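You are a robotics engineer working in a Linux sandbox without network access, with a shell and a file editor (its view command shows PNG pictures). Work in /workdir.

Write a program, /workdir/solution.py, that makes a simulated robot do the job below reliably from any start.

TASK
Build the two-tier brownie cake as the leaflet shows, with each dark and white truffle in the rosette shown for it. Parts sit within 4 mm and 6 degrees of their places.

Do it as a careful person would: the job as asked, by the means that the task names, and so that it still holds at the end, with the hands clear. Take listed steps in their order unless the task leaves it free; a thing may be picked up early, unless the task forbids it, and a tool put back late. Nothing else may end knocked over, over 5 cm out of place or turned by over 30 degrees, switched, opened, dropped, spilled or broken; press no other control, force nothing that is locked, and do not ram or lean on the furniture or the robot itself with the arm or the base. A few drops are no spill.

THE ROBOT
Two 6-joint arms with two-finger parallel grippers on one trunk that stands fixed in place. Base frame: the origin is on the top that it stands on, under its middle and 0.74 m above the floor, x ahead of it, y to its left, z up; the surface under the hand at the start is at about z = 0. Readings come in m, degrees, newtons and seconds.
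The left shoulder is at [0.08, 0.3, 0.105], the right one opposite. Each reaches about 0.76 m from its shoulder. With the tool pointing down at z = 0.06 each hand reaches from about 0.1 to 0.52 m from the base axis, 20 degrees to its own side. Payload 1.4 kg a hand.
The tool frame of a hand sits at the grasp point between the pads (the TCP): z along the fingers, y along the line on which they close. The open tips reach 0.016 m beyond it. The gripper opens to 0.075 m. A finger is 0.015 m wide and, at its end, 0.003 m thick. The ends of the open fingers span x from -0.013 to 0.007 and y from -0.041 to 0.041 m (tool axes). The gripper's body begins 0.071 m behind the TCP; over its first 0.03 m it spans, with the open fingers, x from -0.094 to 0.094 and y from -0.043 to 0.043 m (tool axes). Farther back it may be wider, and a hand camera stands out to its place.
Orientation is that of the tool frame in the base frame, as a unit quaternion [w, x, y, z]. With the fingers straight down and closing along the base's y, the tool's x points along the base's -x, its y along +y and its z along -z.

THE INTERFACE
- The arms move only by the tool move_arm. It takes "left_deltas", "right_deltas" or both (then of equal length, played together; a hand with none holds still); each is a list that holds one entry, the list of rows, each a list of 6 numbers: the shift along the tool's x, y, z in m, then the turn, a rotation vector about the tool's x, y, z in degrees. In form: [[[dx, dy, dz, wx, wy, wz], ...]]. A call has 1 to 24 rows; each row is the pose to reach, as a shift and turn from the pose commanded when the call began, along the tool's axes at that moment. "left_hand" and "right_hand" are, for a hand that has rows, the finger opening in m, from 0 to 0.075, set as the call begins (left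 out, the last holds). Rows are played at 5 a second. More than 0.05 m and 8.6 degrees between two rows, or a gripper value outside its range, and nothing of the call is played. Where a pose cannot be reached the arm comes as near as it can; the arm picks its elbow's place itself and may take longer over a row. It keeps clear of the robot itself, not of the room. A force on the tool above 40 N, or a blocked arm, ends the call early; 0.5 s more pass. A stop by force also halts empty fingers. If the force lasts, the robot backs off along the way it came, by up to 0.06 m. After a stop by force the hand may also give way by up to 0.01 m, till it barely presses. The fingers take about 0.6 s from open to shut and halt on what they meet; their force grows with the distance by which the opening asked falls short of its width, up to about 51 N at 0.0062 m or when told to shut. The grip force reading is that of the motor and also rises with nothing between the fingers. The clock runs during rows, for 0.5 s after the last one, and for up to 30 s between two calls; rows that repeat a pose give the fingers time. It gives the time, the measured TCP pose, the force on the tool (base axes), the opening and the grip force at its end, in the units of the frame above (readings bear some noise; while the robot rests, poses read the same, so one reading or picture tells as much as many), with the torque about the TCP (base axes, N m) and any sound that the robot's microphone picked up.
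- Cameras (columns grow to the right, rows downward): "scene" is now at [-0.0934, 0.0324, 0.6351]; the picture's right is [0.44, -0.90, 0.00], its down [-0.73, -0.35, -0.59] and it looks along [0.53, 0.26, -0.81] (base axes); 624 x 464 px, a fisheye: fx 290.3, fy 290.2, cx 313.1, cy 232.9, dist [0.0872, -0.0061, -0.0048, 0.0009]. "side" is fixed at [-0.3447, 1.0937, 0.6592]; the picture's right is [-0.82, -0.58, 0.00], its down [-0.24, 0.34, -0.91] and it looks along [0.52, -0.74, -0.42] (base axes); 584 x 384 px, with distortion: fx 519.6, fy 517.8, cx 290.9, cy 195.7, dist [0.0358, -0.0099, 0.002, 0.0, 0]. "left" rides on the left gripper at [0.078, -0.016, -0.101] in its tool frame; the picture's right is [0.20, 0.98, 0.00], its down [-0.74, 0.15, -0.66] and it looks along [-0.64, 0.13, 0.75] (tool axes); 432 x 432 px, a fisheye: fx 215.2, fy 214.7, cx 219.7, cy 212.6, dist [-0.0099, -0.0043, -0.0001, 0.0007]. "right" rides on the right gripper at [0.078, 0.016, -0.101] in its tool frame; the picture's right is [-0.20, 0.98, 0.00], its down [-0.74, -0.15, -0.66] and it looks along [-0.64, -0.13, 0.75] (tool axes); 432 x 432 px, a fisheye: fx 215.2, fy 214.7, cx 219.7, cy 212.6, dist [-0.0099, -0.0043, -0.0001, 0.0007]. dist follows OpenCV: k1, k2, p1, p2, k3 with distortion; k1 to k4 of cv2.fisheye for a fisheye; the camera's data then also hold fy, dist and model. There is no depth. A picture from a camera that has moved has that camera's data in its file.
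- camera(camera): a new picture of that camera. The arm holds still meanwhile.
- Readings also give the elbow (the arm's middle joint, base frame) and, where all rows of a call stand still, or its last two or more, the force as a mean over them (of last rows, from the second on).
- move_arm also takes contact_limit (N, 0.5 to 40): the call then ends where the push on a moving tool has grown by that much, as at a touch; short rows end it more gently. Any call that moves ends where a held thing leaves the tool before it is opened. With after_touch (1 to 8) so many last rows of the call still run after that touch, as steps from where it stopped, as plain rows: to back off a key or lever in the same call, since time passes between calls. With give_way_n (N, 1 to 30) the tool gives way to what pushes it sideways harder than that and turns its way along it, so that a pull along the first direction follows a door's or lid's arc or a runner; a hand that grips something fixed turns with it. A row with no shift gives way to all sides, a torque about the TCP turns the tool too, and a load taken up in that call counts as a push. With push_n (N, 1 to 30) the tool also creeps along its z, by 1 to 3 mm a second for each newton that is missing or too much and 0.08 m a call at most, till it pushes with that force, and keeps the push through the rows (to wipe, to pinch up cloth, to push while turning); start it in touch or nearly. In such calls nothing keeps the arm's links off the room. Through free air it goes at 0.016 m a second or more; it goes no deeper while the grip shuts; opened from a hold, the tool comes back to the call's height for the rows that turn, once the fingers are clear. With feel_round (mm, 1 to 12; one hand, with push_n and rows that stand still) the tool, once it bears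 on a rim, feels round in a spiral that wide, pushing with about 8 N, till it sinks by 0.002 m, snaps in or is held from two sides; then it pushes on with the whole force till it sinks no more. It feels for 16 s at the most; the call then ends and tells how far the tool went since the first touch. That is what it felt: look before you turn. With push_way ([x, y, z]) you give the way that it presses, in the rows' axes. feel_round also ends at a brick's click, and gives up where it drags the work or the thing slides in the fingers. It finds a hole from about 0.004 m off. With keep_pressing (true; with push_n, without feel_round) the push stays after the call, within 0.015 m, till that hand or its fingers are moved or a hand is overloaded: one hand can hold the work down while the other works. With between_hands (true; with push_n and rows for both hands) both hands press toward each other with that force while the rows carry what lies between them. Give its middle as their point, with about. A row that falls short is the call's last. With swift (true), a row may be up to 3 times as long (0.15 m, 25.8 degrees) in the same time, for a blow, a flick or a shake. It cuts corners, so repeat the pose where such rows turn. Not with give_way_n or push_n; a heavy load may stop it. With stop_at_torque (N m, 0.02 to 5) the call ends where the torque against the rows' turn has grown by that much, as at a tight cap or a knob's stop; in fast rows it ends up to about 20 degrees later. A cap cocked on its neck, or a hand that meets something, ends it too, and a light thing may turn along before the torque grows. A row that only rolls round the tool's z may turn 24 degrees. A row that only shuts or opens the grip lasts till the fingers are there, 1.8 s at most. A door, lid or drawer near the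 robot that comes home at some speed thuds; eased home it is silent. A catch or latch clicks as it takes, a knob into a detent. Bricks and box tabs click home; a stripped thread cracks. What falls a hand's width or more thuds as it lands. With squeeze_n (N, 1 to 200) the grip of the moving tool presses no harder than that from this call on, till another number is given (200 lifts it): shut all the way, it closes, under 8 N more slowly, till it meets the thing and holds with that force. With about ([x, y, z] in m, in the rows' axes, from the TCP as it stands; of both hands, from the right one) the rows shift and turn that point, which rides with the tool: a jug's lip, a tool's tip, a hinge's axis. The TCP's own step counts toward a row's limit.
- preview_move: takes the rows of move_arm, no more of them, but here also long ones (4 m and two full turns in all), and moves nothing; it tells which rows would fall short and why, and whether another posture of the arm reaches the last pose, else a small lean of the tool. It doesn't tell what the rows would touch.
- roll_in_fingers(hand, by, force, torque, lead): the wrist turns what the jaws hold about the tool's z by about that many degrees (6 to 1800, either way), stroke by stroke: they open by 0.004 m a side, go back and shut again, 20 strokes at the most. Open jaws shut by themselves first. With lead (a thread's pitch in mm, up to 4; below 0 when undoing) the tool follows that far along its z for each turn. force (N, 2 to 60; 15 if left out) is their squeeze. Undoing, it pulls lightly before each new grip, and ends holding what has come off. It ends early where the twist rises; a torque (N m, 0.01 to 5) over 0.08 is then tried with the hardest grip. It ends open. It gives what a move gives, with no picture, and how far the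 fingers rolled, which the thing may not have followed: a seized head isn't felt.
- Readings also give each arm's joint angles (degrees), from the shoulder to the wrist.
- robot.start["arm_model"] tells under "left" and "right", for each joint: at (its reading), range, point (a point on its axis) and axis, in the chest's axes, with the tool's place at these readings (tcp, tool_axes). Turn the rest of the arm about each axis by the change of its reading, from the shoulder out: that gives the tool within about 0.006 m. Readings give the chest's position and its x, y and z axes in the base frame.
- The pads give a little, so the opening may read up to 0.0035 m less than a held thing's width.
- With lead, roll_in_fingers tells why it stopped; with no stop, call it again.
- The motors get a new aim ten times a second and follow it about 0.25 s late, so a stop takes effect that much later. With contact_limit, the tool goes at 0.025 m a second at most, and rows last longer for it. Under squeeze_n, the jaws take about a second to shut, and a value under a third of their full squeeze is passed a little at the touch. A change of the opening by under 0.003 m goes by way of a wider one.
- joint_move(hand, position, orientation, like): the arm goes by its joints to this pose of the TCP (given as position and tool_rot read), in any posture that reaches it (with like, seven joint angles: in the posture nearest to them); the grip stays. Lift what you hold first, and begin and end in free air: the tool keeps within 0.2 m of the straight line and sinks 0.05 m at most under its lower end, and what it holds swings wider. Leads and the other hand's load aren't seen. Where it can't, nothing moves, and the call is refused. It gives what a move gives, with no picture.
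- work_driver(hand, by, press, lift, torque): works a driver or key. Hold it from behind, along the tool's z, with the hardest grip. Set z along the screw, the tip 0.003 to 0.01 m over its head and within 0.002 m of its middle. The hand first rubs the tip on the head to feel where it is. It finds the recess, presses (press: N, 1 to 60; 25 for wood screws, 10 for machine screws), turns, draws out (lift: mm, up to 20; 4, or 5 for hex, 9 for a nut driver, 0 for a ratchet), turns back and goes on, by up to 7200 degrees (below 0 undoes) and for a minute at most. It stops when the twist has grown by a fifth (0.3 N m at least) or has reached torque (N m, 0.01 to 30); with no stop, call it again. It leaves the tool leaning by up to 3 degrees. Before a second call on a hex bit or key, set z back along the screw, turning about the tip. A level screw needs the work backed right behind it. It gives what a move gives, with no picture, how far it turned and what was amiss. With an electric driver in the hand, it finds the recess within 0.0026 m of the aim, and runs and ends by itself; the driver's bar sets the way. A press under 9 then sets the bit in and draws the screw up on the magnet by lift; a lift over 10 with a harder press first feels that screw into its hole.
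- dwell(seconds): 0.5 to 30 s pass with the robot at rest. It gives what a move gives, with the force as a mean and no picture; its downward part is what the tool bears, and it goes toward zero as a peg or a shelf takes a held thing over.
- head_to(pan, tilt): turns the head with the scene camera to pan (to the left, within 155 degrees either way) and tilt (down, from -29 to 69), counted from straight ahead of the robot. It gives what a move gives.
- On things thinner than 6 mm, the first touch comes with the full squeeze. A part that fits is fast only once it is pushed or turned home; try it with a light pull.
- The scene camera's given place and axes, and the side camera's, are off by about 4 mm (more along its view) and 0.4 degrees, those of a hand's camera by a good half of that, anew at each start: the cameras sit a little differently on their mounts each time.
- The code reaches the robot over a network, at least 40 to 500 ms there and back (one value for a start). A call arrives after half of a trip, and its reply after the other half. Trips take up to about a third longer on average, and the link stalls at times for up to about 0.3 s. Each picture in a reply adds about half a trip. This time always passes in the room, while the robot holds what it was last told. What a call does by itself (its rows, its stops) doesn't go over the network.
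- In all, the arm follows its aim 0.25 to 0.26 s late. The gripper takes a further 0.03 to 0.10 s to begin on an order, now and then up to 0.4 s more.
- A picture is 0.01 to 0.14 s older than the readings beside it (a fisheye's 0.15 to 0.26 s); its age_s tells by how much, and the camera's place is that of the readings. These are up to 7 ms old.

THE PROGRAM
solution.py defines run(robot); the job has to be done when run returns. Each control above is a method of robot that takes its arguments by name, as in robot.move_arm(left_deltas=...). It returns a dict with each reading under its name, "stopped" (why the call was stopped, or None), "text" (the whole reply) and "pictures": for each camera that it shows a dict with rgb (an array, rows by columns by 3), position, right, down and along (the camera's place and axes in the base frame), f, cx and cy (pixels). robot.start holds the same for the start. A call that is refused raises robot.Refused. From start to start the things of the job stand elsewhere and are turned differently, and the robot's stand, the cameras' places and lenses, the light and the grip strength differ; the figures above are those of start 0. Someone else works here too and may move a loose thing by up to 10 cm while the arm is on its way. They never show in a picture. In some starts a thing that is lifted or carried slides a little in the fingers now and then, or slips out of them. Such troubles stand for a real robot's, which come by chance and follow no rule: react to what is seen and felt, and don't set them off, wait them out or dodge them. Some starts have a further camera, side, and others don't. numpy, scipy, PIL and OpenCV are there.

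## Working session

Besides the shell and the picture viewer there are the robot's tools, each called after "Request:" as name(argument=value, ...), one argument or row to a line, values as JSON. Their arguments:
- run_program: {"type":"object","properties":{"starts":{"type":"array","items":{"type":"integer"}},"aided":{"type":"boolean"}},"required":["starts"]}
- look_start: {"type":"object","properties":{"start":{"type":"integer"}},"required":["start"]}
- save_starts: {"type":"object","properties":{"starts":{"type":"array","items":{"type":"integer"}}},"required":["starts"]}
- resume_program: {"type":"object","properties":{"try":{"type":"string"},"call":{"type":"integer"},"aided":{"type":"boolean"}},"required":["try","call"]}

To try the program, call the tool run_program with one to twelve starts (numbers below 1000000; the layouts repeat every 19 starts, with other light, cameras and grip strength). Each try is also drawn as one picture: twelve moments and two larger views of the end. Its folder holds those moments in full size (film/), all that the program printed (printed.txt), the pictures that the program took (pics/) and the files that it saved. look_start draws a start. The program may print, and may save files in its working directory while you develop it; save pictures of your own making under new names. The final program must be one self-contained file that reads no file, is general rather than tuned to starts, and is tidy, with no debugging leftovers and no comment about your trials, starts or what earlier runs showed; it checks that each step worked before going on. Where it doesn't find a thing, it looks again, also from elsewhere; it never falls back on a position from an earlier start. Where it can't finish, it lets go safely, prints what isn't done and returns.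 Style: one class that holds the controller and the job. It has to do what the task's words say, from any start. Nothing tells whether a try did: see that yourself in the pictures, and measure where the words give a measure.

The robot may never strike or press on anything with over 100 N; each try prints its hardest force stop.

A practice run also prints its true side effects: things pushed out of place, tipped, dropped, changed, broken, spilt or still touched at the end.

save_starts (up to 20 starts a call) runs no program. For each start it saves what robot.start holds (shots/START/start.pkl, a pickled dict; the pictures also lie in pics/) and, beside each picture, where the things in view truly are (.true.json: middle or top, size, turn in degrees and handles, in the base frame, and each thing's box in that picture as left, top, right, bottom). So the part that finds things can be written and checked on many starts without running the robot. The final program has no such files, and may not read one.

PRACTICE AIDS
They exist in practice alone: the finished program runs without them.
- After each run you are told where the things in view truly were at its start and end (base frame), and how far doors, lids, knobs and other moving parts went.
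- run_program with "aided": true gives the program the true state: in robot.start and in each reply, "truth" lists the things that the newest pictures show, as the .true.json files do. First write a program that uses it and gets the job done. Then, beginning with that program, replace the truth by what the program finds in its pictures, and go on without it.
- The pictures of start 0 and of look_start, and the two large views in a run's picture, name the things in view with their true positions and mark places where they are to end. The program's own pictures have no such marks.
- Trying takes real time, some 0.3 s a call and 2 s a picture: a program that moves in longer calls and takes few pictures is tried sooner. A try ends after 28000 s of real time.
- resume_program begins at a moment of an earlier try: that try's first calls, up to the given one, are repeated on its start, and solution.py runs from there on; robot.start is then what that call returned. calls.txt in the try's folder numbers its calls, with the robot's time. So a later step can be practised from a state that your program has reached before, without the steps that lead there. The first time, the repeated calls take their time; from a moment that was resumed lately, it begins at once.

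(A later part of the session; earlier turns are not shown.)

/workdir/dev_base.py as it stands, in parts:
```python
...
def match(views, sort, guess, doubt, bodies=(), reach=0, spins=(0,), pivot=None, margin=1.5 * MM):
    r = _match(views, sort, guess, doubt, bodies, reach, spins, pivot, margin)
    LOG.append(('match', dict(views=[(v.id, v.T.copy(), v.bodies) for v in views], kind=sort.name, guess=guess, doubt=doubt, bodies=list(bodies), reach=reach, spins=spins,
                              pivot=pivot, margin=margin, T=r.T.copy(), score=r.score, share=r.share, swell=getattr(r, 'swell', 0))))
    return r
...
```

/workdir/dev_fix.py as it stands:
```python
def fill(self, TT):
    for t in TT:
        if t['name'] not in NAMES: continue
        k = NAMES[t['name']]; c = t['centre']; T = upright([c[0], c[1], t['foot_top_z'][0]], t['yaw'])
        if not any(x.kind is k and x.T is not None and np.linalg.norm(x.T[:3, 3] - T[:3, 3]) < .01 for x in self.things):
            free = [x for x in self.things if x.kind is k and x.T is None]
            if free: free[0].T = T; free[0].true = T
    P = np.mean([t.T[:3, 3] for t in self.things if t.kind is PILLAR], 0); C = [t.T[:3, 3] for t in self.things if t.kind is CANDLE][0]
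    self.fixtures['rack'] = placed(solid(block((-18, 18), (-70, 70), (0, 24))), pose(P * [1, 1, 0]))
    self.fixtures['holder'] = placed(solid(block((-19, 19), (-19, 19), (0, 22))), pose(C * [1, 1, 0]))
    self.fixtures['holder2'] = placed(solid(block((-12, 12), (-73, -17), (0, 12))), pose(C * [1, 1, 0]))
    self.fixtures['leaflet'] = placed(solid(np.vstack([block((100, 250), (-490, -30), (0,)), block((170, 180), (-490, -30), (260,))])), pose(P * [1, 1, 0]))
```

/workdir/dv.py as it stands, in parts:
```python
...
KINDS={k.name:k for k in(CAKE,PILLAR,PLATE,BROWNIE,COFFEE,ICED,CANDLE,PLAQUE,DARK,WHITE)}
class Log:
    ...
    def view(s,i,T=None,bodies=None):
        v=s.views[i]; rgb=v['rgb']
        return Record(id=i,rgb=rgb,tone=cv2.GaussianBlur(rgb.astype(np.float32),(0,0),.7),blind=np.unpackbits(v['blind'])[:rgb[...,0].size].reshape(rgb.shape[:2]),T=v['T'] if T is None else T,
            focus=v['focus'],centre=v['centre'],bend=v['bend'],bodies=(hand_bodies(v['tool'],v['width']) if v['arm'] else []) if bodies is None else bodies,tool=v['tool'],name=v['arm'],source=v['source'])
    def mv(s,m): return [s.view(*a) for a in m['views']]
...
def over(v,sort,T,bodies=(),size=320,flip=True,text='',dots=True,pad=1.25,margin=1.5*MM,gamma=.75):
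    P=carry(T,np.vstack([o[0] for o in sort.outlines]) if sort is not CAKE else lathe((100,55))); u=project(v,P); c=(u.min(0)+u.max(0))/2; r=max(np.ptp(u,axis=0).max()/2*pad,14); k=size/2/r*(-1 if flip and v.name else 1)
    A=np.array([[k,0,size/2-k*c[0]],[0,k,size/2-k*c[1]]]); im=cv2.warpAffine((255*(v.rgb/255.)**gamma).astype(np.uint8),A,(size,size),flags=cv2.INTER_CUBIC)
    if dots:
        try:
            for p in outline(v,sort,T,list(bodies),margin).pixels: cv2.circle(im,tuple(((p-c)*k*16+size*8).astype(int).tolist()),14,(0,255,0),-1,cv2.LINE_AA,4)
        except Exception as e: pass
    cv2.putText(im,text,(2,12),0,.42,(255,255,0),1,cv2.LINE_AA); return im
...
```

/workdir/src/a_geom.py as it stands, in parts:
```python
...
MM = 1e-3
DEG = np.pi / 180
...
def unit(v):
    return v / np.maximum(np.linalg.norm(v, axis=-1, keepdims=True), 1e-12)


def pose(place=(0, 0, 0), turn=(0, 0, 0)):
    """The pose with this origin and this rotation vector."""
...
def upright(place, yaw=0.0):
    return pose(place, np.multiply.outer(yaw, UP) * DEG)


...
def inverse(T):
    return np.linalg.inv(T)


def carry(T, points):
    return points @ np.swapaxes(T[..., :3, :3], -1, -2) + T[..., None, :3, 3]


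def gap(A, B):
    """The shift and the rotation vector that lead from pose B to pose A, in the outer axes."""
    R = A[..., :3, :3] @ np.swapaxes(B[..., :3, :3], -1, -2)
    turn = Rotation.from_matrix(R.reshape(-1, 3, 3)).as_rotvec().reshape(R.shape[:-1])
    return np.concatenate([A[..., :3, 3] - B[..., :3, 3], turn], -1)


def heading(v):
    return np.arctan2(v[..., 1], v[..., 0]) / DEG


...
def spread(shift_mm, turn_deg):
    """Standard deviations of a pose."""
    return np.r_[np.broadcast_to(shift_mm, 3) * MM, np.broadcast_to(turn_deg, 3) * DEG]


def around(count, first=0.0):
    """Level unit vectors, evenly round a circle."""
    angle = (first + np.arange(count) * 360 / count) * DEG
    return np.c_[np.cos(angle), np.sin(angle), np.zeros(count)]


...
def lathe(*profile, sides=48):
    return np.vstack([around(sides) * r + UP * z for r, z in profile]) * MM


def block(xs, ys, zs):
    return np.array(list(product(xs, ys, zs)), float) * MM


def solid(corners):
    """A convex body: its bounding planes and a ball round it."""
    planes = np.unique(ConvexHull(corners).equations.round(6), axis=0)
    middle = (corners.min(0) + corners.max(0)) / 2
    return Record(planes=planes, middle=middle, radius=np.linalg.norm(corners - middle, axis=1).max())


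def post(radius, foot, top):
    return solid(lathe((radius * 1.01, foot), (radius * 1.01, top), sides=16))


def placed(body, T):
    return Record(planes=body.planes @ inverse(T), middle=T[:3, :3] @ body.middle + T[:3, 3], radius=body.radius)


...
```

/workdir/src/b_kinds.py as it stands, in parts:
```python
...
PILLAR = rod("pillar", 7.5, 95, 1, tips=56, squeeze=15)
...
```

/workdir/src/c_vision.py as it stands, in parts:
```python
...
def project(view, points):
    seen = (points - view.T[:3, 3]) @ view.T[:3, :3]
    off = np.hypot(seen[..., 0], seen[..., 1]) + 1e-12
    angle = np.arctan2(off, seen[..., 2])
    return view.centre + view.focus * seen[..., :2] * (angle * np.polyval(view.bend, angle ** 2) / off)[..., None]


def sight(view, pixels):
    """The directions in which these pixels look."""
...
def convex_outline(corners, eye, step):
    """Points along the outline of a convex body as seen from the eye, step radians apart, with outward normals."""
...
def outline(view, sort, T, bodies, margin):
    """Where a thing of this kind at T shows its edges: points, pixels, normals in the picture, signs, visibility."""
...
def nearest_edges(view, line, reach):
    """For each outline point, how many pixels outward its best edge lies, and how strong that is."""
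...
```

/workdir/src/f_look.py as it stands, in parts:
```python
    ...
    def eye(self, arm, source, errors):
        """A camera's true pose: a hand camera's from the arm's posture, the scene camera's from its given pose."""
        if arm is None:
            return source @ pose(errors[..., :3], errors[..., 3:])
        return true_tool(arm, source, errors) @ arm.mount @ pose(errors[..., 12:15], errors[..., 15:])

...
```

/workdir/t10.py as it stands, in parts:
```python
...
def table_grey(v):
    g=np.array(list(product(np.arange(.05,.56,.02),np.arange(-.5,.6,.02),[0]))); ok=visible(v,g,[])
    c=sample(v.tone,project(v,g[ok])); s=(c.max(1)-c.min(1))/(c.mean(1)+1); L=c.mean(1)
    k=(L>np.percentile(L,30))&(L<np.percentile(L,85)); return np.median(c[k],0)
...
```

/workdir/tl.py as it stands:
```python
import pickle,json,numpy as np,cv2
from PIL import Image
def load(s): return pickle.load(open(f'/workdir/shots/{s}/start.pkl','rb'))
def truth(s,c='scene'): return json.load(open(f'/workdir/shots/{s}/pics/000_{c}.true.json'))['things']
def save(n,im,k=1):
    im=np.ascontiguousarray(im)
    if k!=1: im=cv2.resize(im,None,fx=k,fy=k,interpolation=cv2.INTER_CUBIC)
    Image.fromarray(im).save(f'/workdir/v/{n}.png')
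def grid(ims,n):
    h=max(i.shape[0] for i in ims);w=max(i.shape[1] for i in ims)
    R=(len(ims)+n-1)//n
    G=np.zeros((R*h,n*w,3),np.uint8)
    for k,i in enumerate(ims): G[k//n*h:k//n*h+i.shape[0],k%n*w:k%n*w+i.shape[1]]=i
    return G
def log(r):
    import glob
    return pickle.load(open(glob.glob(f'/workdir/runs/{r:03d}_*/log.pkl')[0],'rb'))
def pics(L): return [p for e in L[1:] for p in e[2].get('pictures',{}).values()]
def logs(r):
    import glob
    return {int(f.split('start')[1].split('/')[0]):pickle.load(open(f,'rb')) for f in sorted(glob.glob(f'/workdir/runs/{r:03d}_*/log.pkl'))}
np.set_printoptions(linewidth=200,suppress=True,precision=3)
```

View /workdir/v/m.png

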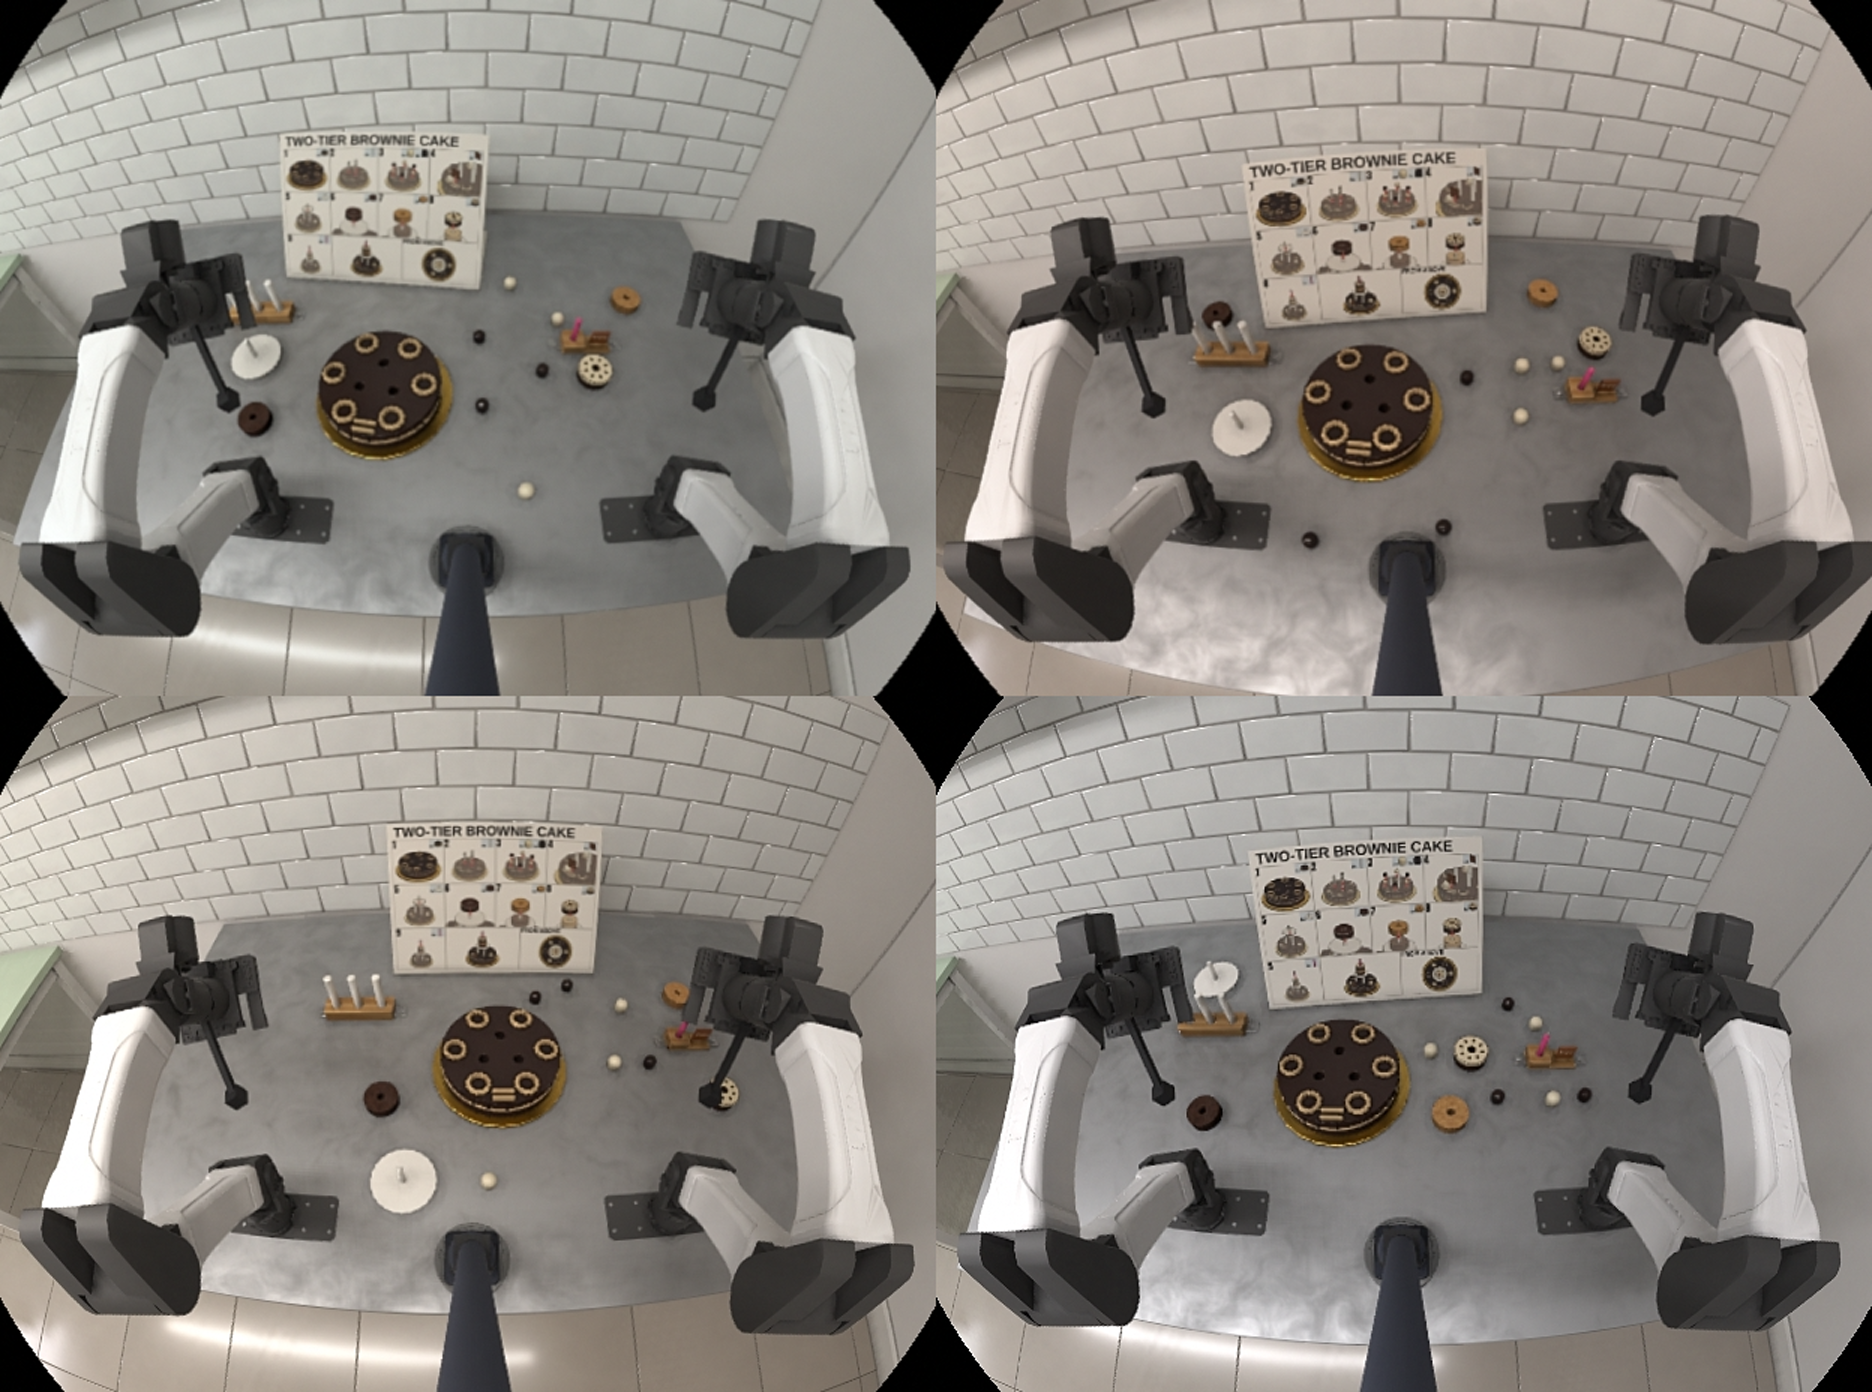

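```bash
cd /workdir && cat > t12.py <<'E'
from dv import *
ims=[]
for st in (0,6,9):
    L=Log(13,st)
    ms=[m for m in L.matches if m['kind'] in('pillar',) and m['reach'] and L.mv(m)[0].name]
    print([(L.mv(m)[0].id,m['pivot'] is not None) for m in ms])
    for m in [ms[0],ms[1],ms[2],ms[4],ms[5],ms[6]]:
        v=L.mv(m)[0]; ims.append(over(v,PILLAR,m['T'],m['bodies'],310,dots=False,pad=1.8,text=str(v.id),gamma=1))
save('m',grid(ims,6))
E
python t12.py
```

```text
[(29, False), (31, False), (41, True), (43, True), (57, False), (60, False), (62, False), (72, True), (74, True), (83, True), (97, True), (106, True), (119, False), (122, False), (124, False), (132, True), (134, True), (152, False)]
[(29, False), (31, False), (39, True), (41, True), (58, False), (60, False), (62, False), (69, True), (71, True), (88, False), (90, False), (92, False), (102, True), (104, True), (120, False)]
[(27, False), (29, False), (36, True), (38, True), (52, False), (54, False), (56, False), (63, True), (65, True), (82, False), (84, False), (86, False), (95, True), (97, True), (114, False)]
```

View /workdir/v/m.png

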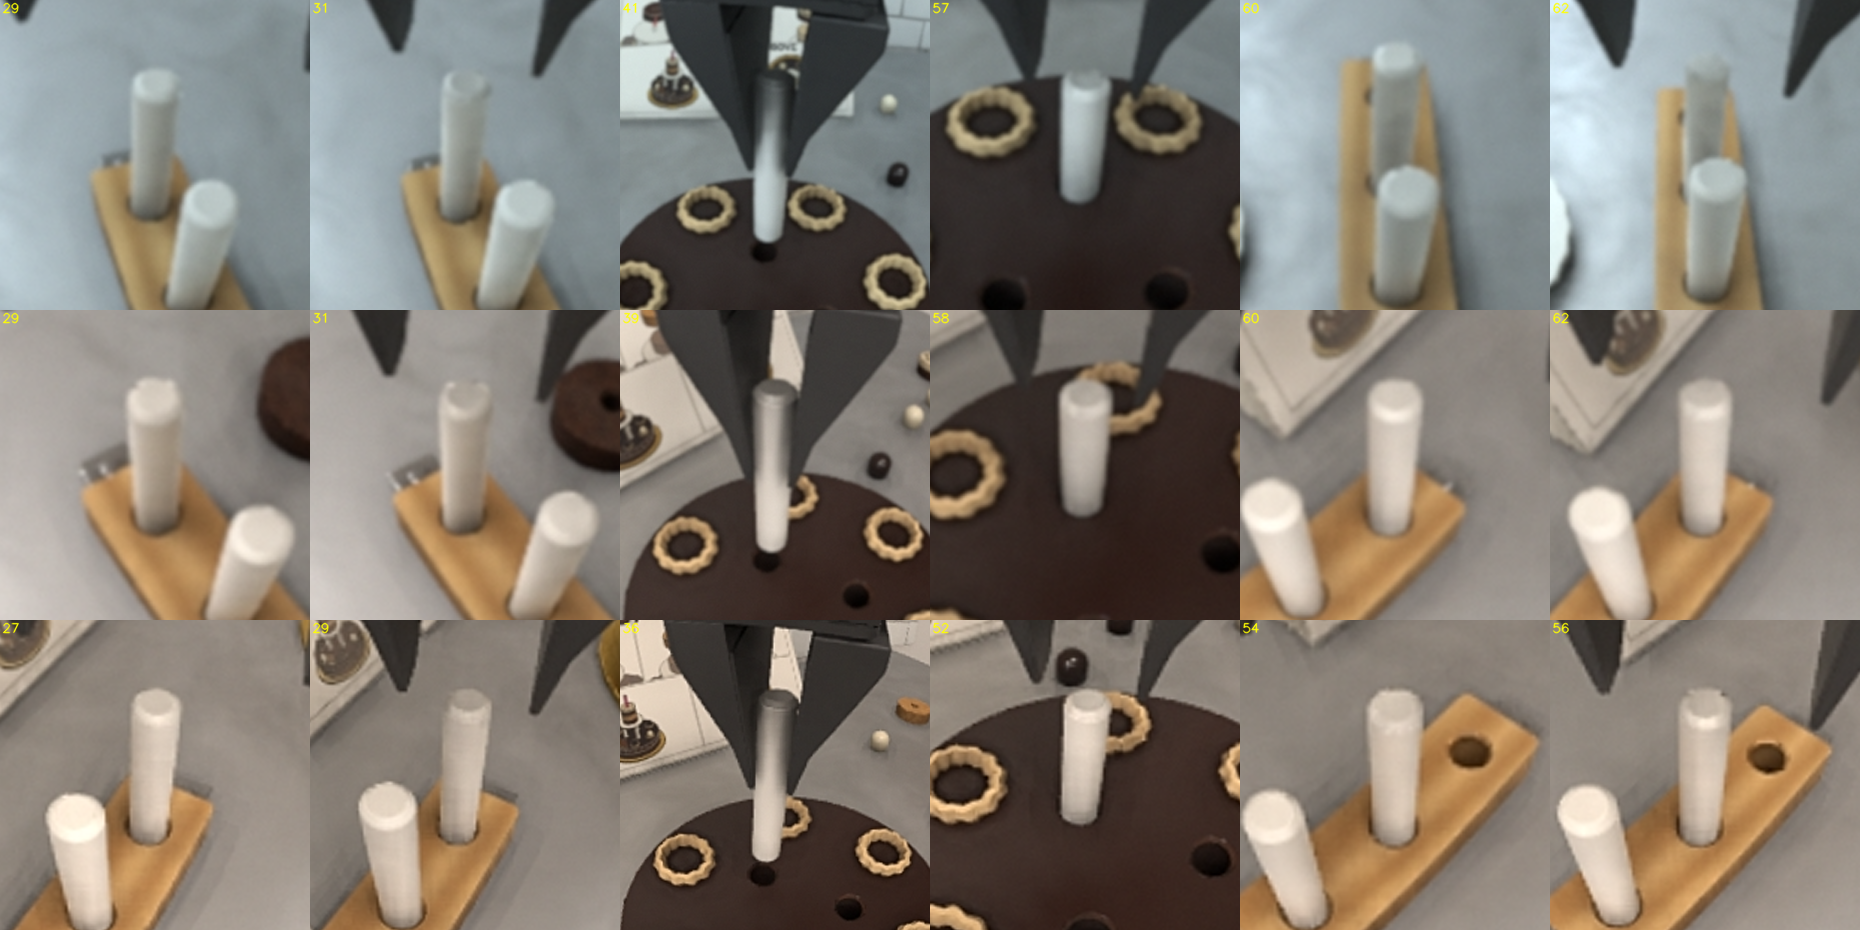

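```bash
cd /workdir && cat > t12.py <<'E'
from dv import *
ims=[]
for r,st in ((13,0),(13,6),(13,9),(10,0),(10,6),(10,9),(9,0),(9,12),(9,14)):
    L=Log(r,st)
    ms=[m for m in L.matches if m['kind'] in('chocolate plaque','plaque','candle') and m['reach'] and L.mv(m)[0].name]
    print(r,st,[(L.mv(m)[0].id,m['kind'][:2],m['pivot'] is not None) for m in ms])
    for m in ms:
        if m['pivot'] is None and m['T'][2,3]<.02 and len(ims)<18:
            v=L.mv(m)[0]; ims.append(over(v,KINDS[m['kind']],m['T'],m['bodies'],310,dots=False,pad=3,text='%d %d %d'%(r,st,v.id),gamma=.85))
save('m',grid(ims,6))
E
python t12.py
```

```text
13 0 [(336, 'pl', False), (338, 'pl', False), (346, 'pl', True), (348, 'pl', True), (362, 'pl', False)]
13 6 [(322, 'pl', False), (324, 'pl', False), (335, 'pl', True), (337, 'pl', True), (351, 'pl', False), (491, 'ca', False), (493, 'ca', False), (501, 'ca', True), (503, 'ca', True), (516, 'ca', False)]
13 9 [(305, 'pl', False), (307, 'pl', False), (315, 'pl', True), (317, 'pl', True), (328, 'pl', True), (339, 'pl', True), (350, 'pl', True), (361, 'pl', True), (372, 'pl', True), (383, 'pl', True), (394, 'pl', True), (408, 'pl', False)]
10 0 [(208, 'pl', False), (210, 'pl', False), (219, 'pl', True), (222, 'pl', True), (234, 'pl', False)]
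10 6 [(222, 'pl', False), (224, 'pl', False), (234, 'pl', True), (237, 'pl', True), (248, 'pl', False)]
10 9 [(207, 'pl', False), (209, 'pl', False), (218, 'pl', True), (221, 'pl', True), (233, 'pl', False)]
9 0 [(51, 'pl', False), (54, 'pl', False), (57, 'pl', False), (67, 'ca', False), (69, 'ca', False), (72, 'ca', False)]
9 12 []
9 14 []
```

View /workdir/v/m.png

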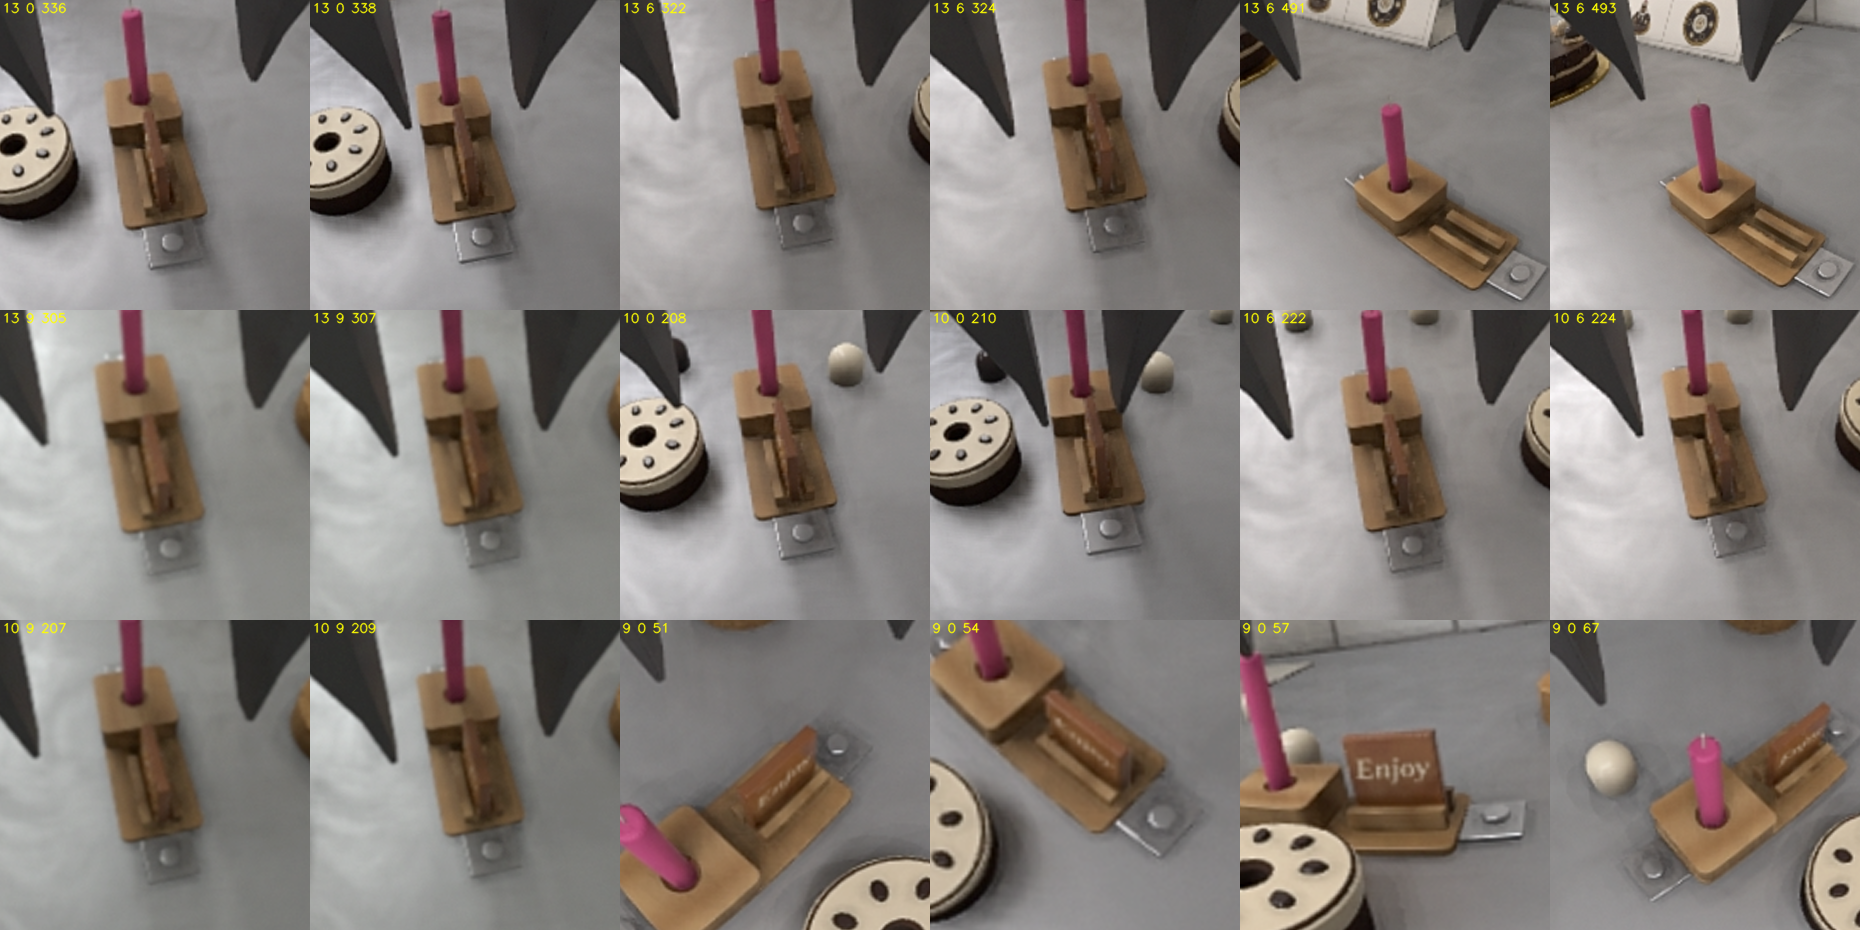

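```bash
cd /workdir && cat > t13.py <<'E'
from dv import *
from scipy.optimize import least_squares
def rbox(x0,x1,y0,y1,zs,r):
    a=around(16)[:,:2]; c=np.c_[np.where(a[:,0]>=0,x1-r,x0+r),np.where(a[:,1]>=0,y1-r,y0+r)]; a=around(16,11.25)[:,:2]
    c=np.c_[np.where(a[:,0]>=0,x1-r,x0+r),np.where(a[:,1]>=0,y1-r,y0+r)]+a*r/np.cos(11.25*DEG)
    return np.vstack([np.c_[c,np.full(16,z)] for z in zs])*MM
def fit2(data,mk,p0,sig,name,zs=.7,size=310,pad=1.2,iters=7,yaw=1):
    p=np.array(p0,float); Ts=[d[1] for d in data]; n=len(p)
    def own(K,T): return [Record(planes=b.planes+[0,0,0,2.5*MM],middle=b.middle,radius=b.radius) for b in [placed(b,T) for b in K.bodies]]
    for it in range(iters):
        K=mk(p); E=[]
        for i,(v,_,B) in enumerate(data):
            B=B+own(K,Ts[i]); m=match([v],K,Ts[i],spread([8,8,.5],[.2,.2,yaw]),B,reach=8 if it==0 else 0); Ts[i]=m.T; l=outline(v,K,m.T,B,1.5*MM); d,s=nearest_edges(v,l,4 if it<3 else 2); E.append((l.pixels+d[:,None]*l.across,l.across,((s-.08)/.3).clip(0,1),l.pixels))
        def one(K,i,x):
            v=data[i][0]; T=Ts[i]@upright(x[:3]*MM,x[3]); eye=carry(inverse(T),v.T[None,:3,3])[0]; U=[];N=[]
            for c,_ in K.outlines:
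                P,M=convex_outline(c,eye,.3/v.focus[0]); P=carry(T,P); u=project(v,P); t=unit(np.roll(u,-1,0)-np.roll(u,1,0)); nn=t[:,::-1]*[-1,1]; nn*=np.sign(((u-u.mean(0))*nn).sum(1))[:,None]; U.append(u);N.append(nn)
            U=np.vstack(U);N=np.vstack(N); e,a,w,o=E[i]; j=(np.linalg.norm(o[:,None]-U,axis=-1)+3*(1-a@N.T)).argmin(1); return np.r_[((e-U[j])*N[j]).sum(1)*w/.4,x/[10,10,zs/10,yaw]]
        def res(x):
            K=mk(x[:n]); return np.concatenate([(x[:n]-p0)/sig]+[one(K,i,x[n+4*i:][:4]) for i in range(len(data))])
        def jac(x):
            r=res(x); J=np.zeros((len(r),len(x)))
            for k in range(n): e=np.eye(len(x))[k]*.1; J[:,k]=(res(x+e)-res(x-e))/.2
            K=mk(x[:n]); o=n
            for i in range(len(data)):
                y=x[n+4*i:][:4]; D=np.array([(one(K,i,y+.1*e)-one(K,i,y-.1*e))/.2 for e in np.eye(4)]).T; J[o:o+len(D),n+4*i:n+4*i+4]=D; o+=len(D)
            return J
        s=least_squares(res,np.r_[p,np.zeros(4*len(data))],jac,loss='cauchy',max_nfev=4); p=s.x[:n]
        Ts=[T@upright(s.x[n+4*i:][:3]*MM,s.x[n+4*i+3]) for i,T in enumerate(Ts)]
    print(name,p,'\n',np.array([gap(T,d[1])*([1e3]*3+[57]*3) for T,d in zip(Ts,data)])[:,[0,1,2,5]].T.round(1)); K=mk(p)
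    return [over(v,K,T,B+own(K,T),size,pad=pad) for (v,_,B),T in zip(data,Ts)],Ts
KK=lambda o,b:Record(outlines=[(c,0) for c in o],bodies=[solid(c) for c in b])
if __name__=='__main__':
    D=[];H=[]
    for r,st in ((13,0),(13,6),(13,9),(10,0),(10,6),(9,0),(9,12)):
        L=Log(r,st); tt=[t for v in L.views.values() for t in v['truth']]
        P=np.array(sorted({tuple(t['centre']) for t in tt if t['name']=='cake pillar' and t['centre'][2]<.055 and t['tilt']<2})); 
        C=[t['centre'] for t in tt if t['name']=='pink candle'][0]; mid=np.array(C)+[.075,.61,0]; mid[2]=0
        for m in L.matches:
            v=L.mv(m)[0]
            if not v.name or not m['reach'] or m['pivot'] is not None or m['T'][2,3]>.012: continue
            if m['kind']=='pillar' and r!=10:
                g=m['guess'][:3,3]*[1,1,0]; k=round((g[1]-mid[1])/.045); T=pose(g-[0,k*.045,0]); B=[placed(post(9,22,99),T@pose([0,y,0])) for y in(-.045,0,.045)]; D.append((v,T,B))
            if m['kind'] in('candle','plaque'):
                g=m['guess'][:3,3]*[1,1,0]+[0,.049*(m['kind']=='plaque'),0]; H.append((v,pose(g),[placed(solid(block((-12,12),(-70,-28),(4,14))),pose(g)),placed(solid(block((-3,3),(-66,-32),(4,40))),pose(g))]))
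    print(len(D),len(H))
    def rack(p): w,l,h,r=p; return KK([rbox(-w,w,-l,l,(0,h),r),rbox(-w,w,-l,l,(h,),r)],[rbox(-w,w,-l,l,(0,h),r)])
    def hold(p): w,l,h,r,e,t,b=p; return KK([rbox(-w,w,-e,l,(0,t),r),rbox(-w,w,-b,l,(0,h),r),rbox(-w,w,-b,l,(h,),r),lathe((5,h),(5,74))],[rbox(-w,w,-b,l,(0,h),r),lathe((5,h),(5,74))])
    a,_=fit2(D[::2],rack,[18,68,23,3],np.array([3,5,3,2]),'rack'); b,_=fit2(H[::2][:9]+H[-6:],hold,[19,19,22,3,73,4,19],np.array([3,3,3,2,5,2,3]),'holder',pad=1.5)
    save('m',grid(a[:6]+b[:3]+b[-9:],6))
E
time python t13.py
```

```text
18 18
rack [18.217 68.598 22.468  4.237] 
 [[-1.7 -1.5  3.9 -7.6  1.5  1.8 -0.6  3.4  3. ]
 [ 8.2  7.5  2.7 -1.5 -2.  -1.5  0.2  1.3  0.1]
 [ 0.6  0.3  1.   1.5  1.7  1.4  0.7  0.4  1.3]
 [ 0.3  0.3  0.4 -0.4 -0.4 -0.2 -0.1 -0.7 -0.4]]
holder [20.496 20.54  18.996  4.554 72.934  2.371 20.495] 
 [[ 0.4  2.5  4.9  1.3  3.3 -0.2  5.5  7.6  5.6  5.5  5.4  7.6  6.3  5.6 10.9]
 [ 3.2  2.5  3.5  2.6  2.6  5.3  5.5  9.3  8.8  5.5 10.5  9.3  5.4  8.8 18.3]
 [-3.  -2.3 -2.6 -3.1 -1.  -4.3  1.9  3.4  1.5  1.9  0.4  3.4  1.5  1.5  1.3]
 [ 0.6 -0.3  0.9 -0.1 -0.  -0.   0.4  0.5  0.1  0.4  0.2  0.5  0.5  0.1  3.6]]
real	1m2.902s
user	1m4.449s
sys	0m0.566s
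```

View /workdir/v/m.png

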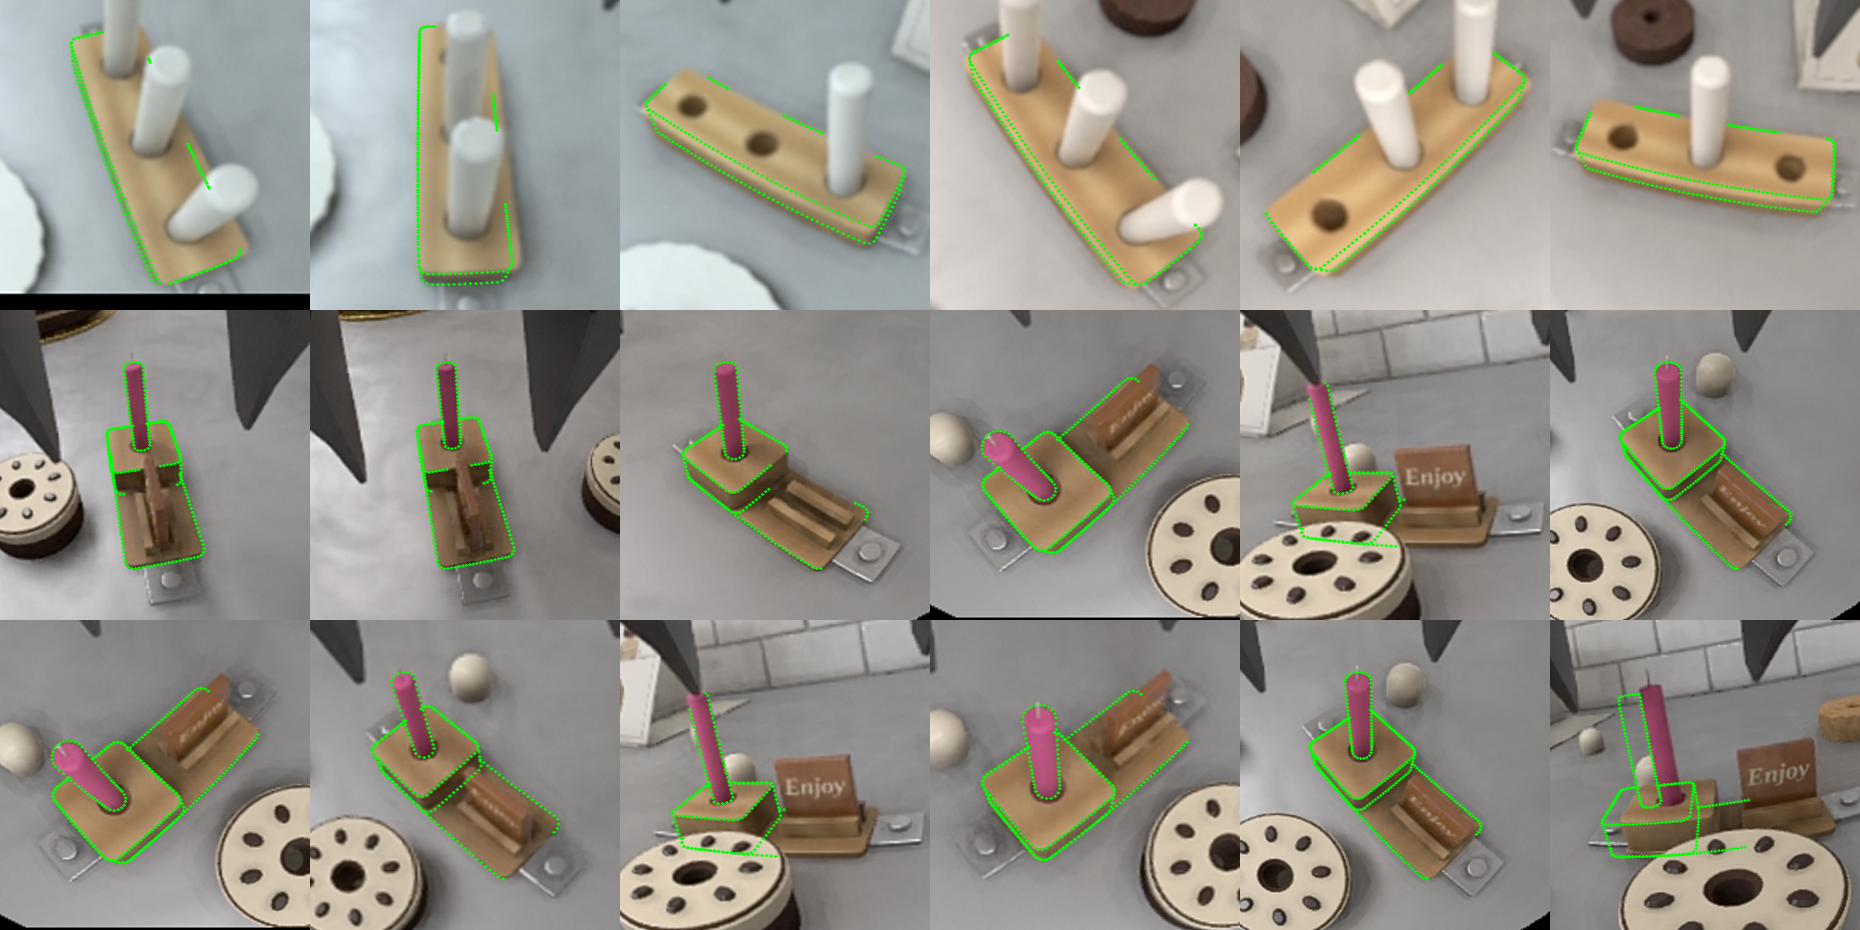

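```bash
cd /workdir && cat > t14.py <<'E'
from dv import *
from t10 import table_grey
ims=[]
for st in (0,6,9):
    L=Log(13,st); i=[i for i,v in L.views.items() if v['arm'] is None][0]; v=L.view(i)
    c=v.tone/table_grey(v); Lm=c.mean(2); a=(c[...,0]-c[...,1])/(Lm+.15); b=(c[...,1]-c[...,2])/(Lm+.15)
    f=lambda x,lo,hi:cv2.applyColorMap(((x-lo)/(hi-lo)*255).clip(0,255).astype(np.uint8),cv2.COLORMAP_TURBO)[60:420,:,::-1]
    ims+=[f(Lm,0,2),f(a,-.05,.2),f(b,-.05,.2)]
save('m',grid(ims,3))
E
python t14.py
```

```text
(no output)
```

View /workdir/v/m.png

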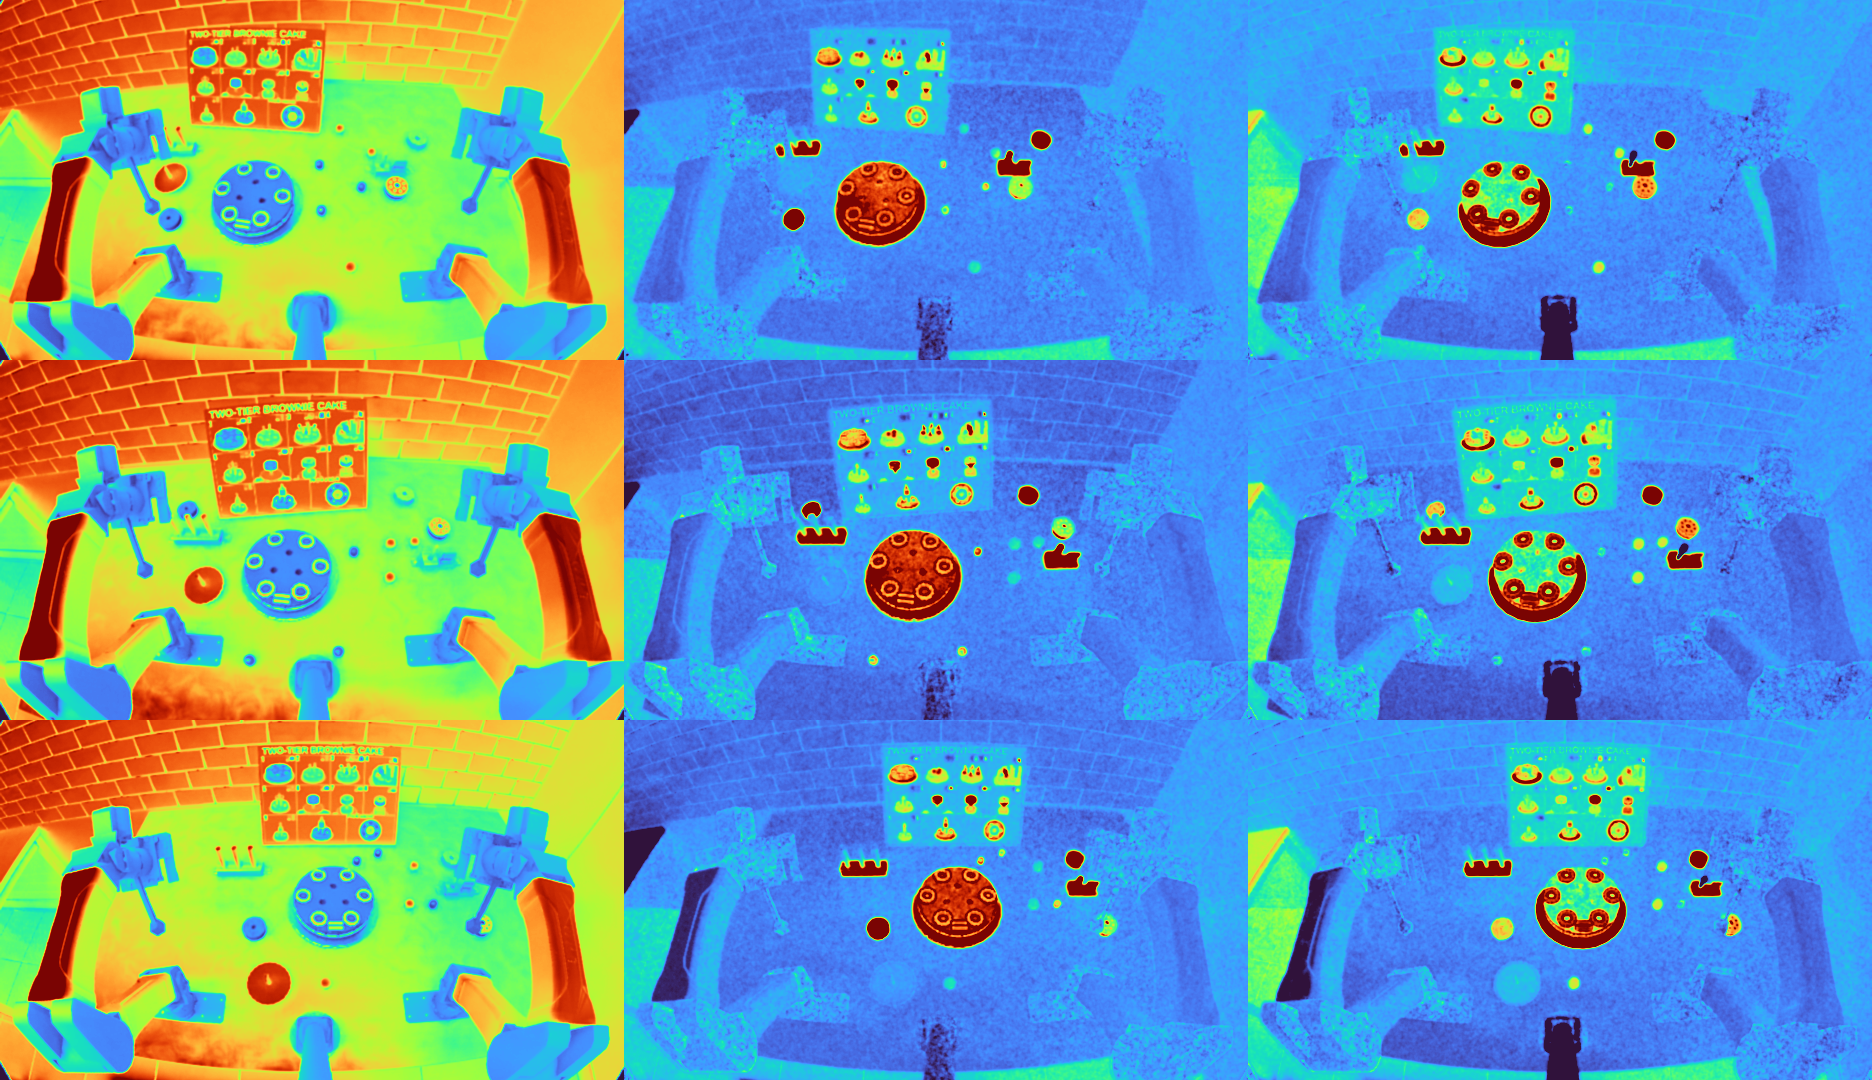

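```bash
cd /workdir && cat > t15.py <<'E'
from t13 import *
from t10 import table_grey
D=[];S=[]
for r,st in ((13,0),(13,6),(13,9)):
    L=Log(r,st); tt=[t for v in L.views.values() for t in v['truth']]
    C=[t['centre'] for t in tt if t['name']=='pink candle'][0]; mid=np.array(C)+[.075,.61,0]; mid[2]=0
    for m in L.matches:
        v=L.mv(m)[0]
        if not v.name or not m['reach'] or m['pivot'] is not None or m['T'][2,3]>.012: continue
        if m['kind']=='pillar':
            g=m['guess'][:3,3]*[1,1,0]; k=round((g[1]-mid[1])/.045); T=pose(g-[0,k*.045,0]); B=[placed(post(9,22,99),T@pose([0,y,0])) for y in(-.045,0,.045)]; D.append((v,T,B))
def rack(p): w,l,h,r=p; return KK([rbox(-w,w,-l,l,(0,h),r),rbox(-w,w,-l,l,(h,),r)],[rbox(-w,w,-l,l,(0,h),r)])
a,_=fit2(D[::2],rack,[22,68,20,3],np.array([3,5,3,2]),'rack',zs=.2,iters=5)
# leaflet corners from the scene views
ims=[]
for st in (0,6,9):
    L=Log(13,st); v=L.view([i for i,v in L.views.items() if v['arm'] is None][0])
    c=v.tone/table_grey(v); Lm=c.mean(2); b=cv2.GaussianBlur((c[...,0]-c[...,2])/(Lm+.15),(0,0),1)
    m=cv2.morphologyEx((b>.035).astype(np.uint8),cv2.MORPH_OPEN,np.ones((3,3))); m[225:]=0; n,lab,stt,cen=cv2.connectedComponentsWithStats(m); k=[i for i in range(1,n) if 170<cen[i][0]<420 and cen[i][1]<180]; k=max(k,key=lambda i:stt[i,4])
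    y,x=np.nonzero(lab==k); P=np.c_[x,y].astype(float); cs=np.array([P[(P@d).argmax()] for d in([-1,1],[1,1],[1,-1],[-1,-1])]); R=sight(v,cs); e=v.T[:3,3]
    bot=e+R[:2]*(-(e[2]-.002)/R[:2,2:]); w=np.linalg.norm(bot[0]-bot[1]); top=R[2:]/-R[2:,2:]; h=e[2]-w/np.linalg.norm(top[0]-top[1]); top=e+top*(e[2]-h)
    print(st,cs.ravel(),bot.ravel(),'w',w,'h',h,'back',top.mean(0)-bot.mean(0))
    for i,d in L.views.items():
        if d['arm']:
            u=L.view(i); ang=np.arccos(unit(bot.mean(0)+[0.05,0,.1]-u.T[:3,3])@u.T[:3,2])/DEG; side=abs(heading(bot.mean(0)-u.T[:3,3]))
            if ang<55 and side>55: ims.append((side,u.rgb[::-1,::-1]))
ims.sort(key=lambda x:-x[0]); save('m',grid(a[:6]+[cv2.resize(i[1],(310,310),interpolation=cv2.INTER_AREA) for i in ims[::max(1,len(ims)//6)][:6]],6))
E
time python t15.py
```

```text
rack [20.363 69.147 22.76   5.449] 
 [[ 0.5  0.4  2.3 -8.2 -0.2  0.5  1.6  1.2  1.6]
 [ 8.6  8.1  3.  -1.2 -2.2 -1.4 -0.2  0.8 -0.2]
 [-0.6 -0.  -0.5 -0.9 -0.  -0.6 -0.9 -1.  -0.2]
 [ 0.2  0.2  0.3 -0.4 -0.2 -0.2 -0.  -0.1  0.1]]
0 [193. 182. 319. 189. 324.  92. 190.  91.] [ 0.581  0.394  0.002  0.54  -0.018  0.002] w 0.4139945854909738 h 0.24466124039526305 back [ 0.155 -0.013  0.243]
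6 [291. 143. 364. 148. 364. 119. 310. 109.] [ 0.775  0.079  0.002  0.749 -0.181  0.002] w 0.26203843464565263 h -0.0845950361431308 back [ 0.364 -0.059 -0.087]
9 [265. 181. 392. 181. 397.  89. 263.  87.] [ 0.578  0.152  0.002  0.581 -0.252  0.002] w 0.40410422856146805 h 0.2396996929245071 back [ 0.163 -0.002  0.238]
real	0m9.382s
user	0m10.558s
sys	0m0.266s
```

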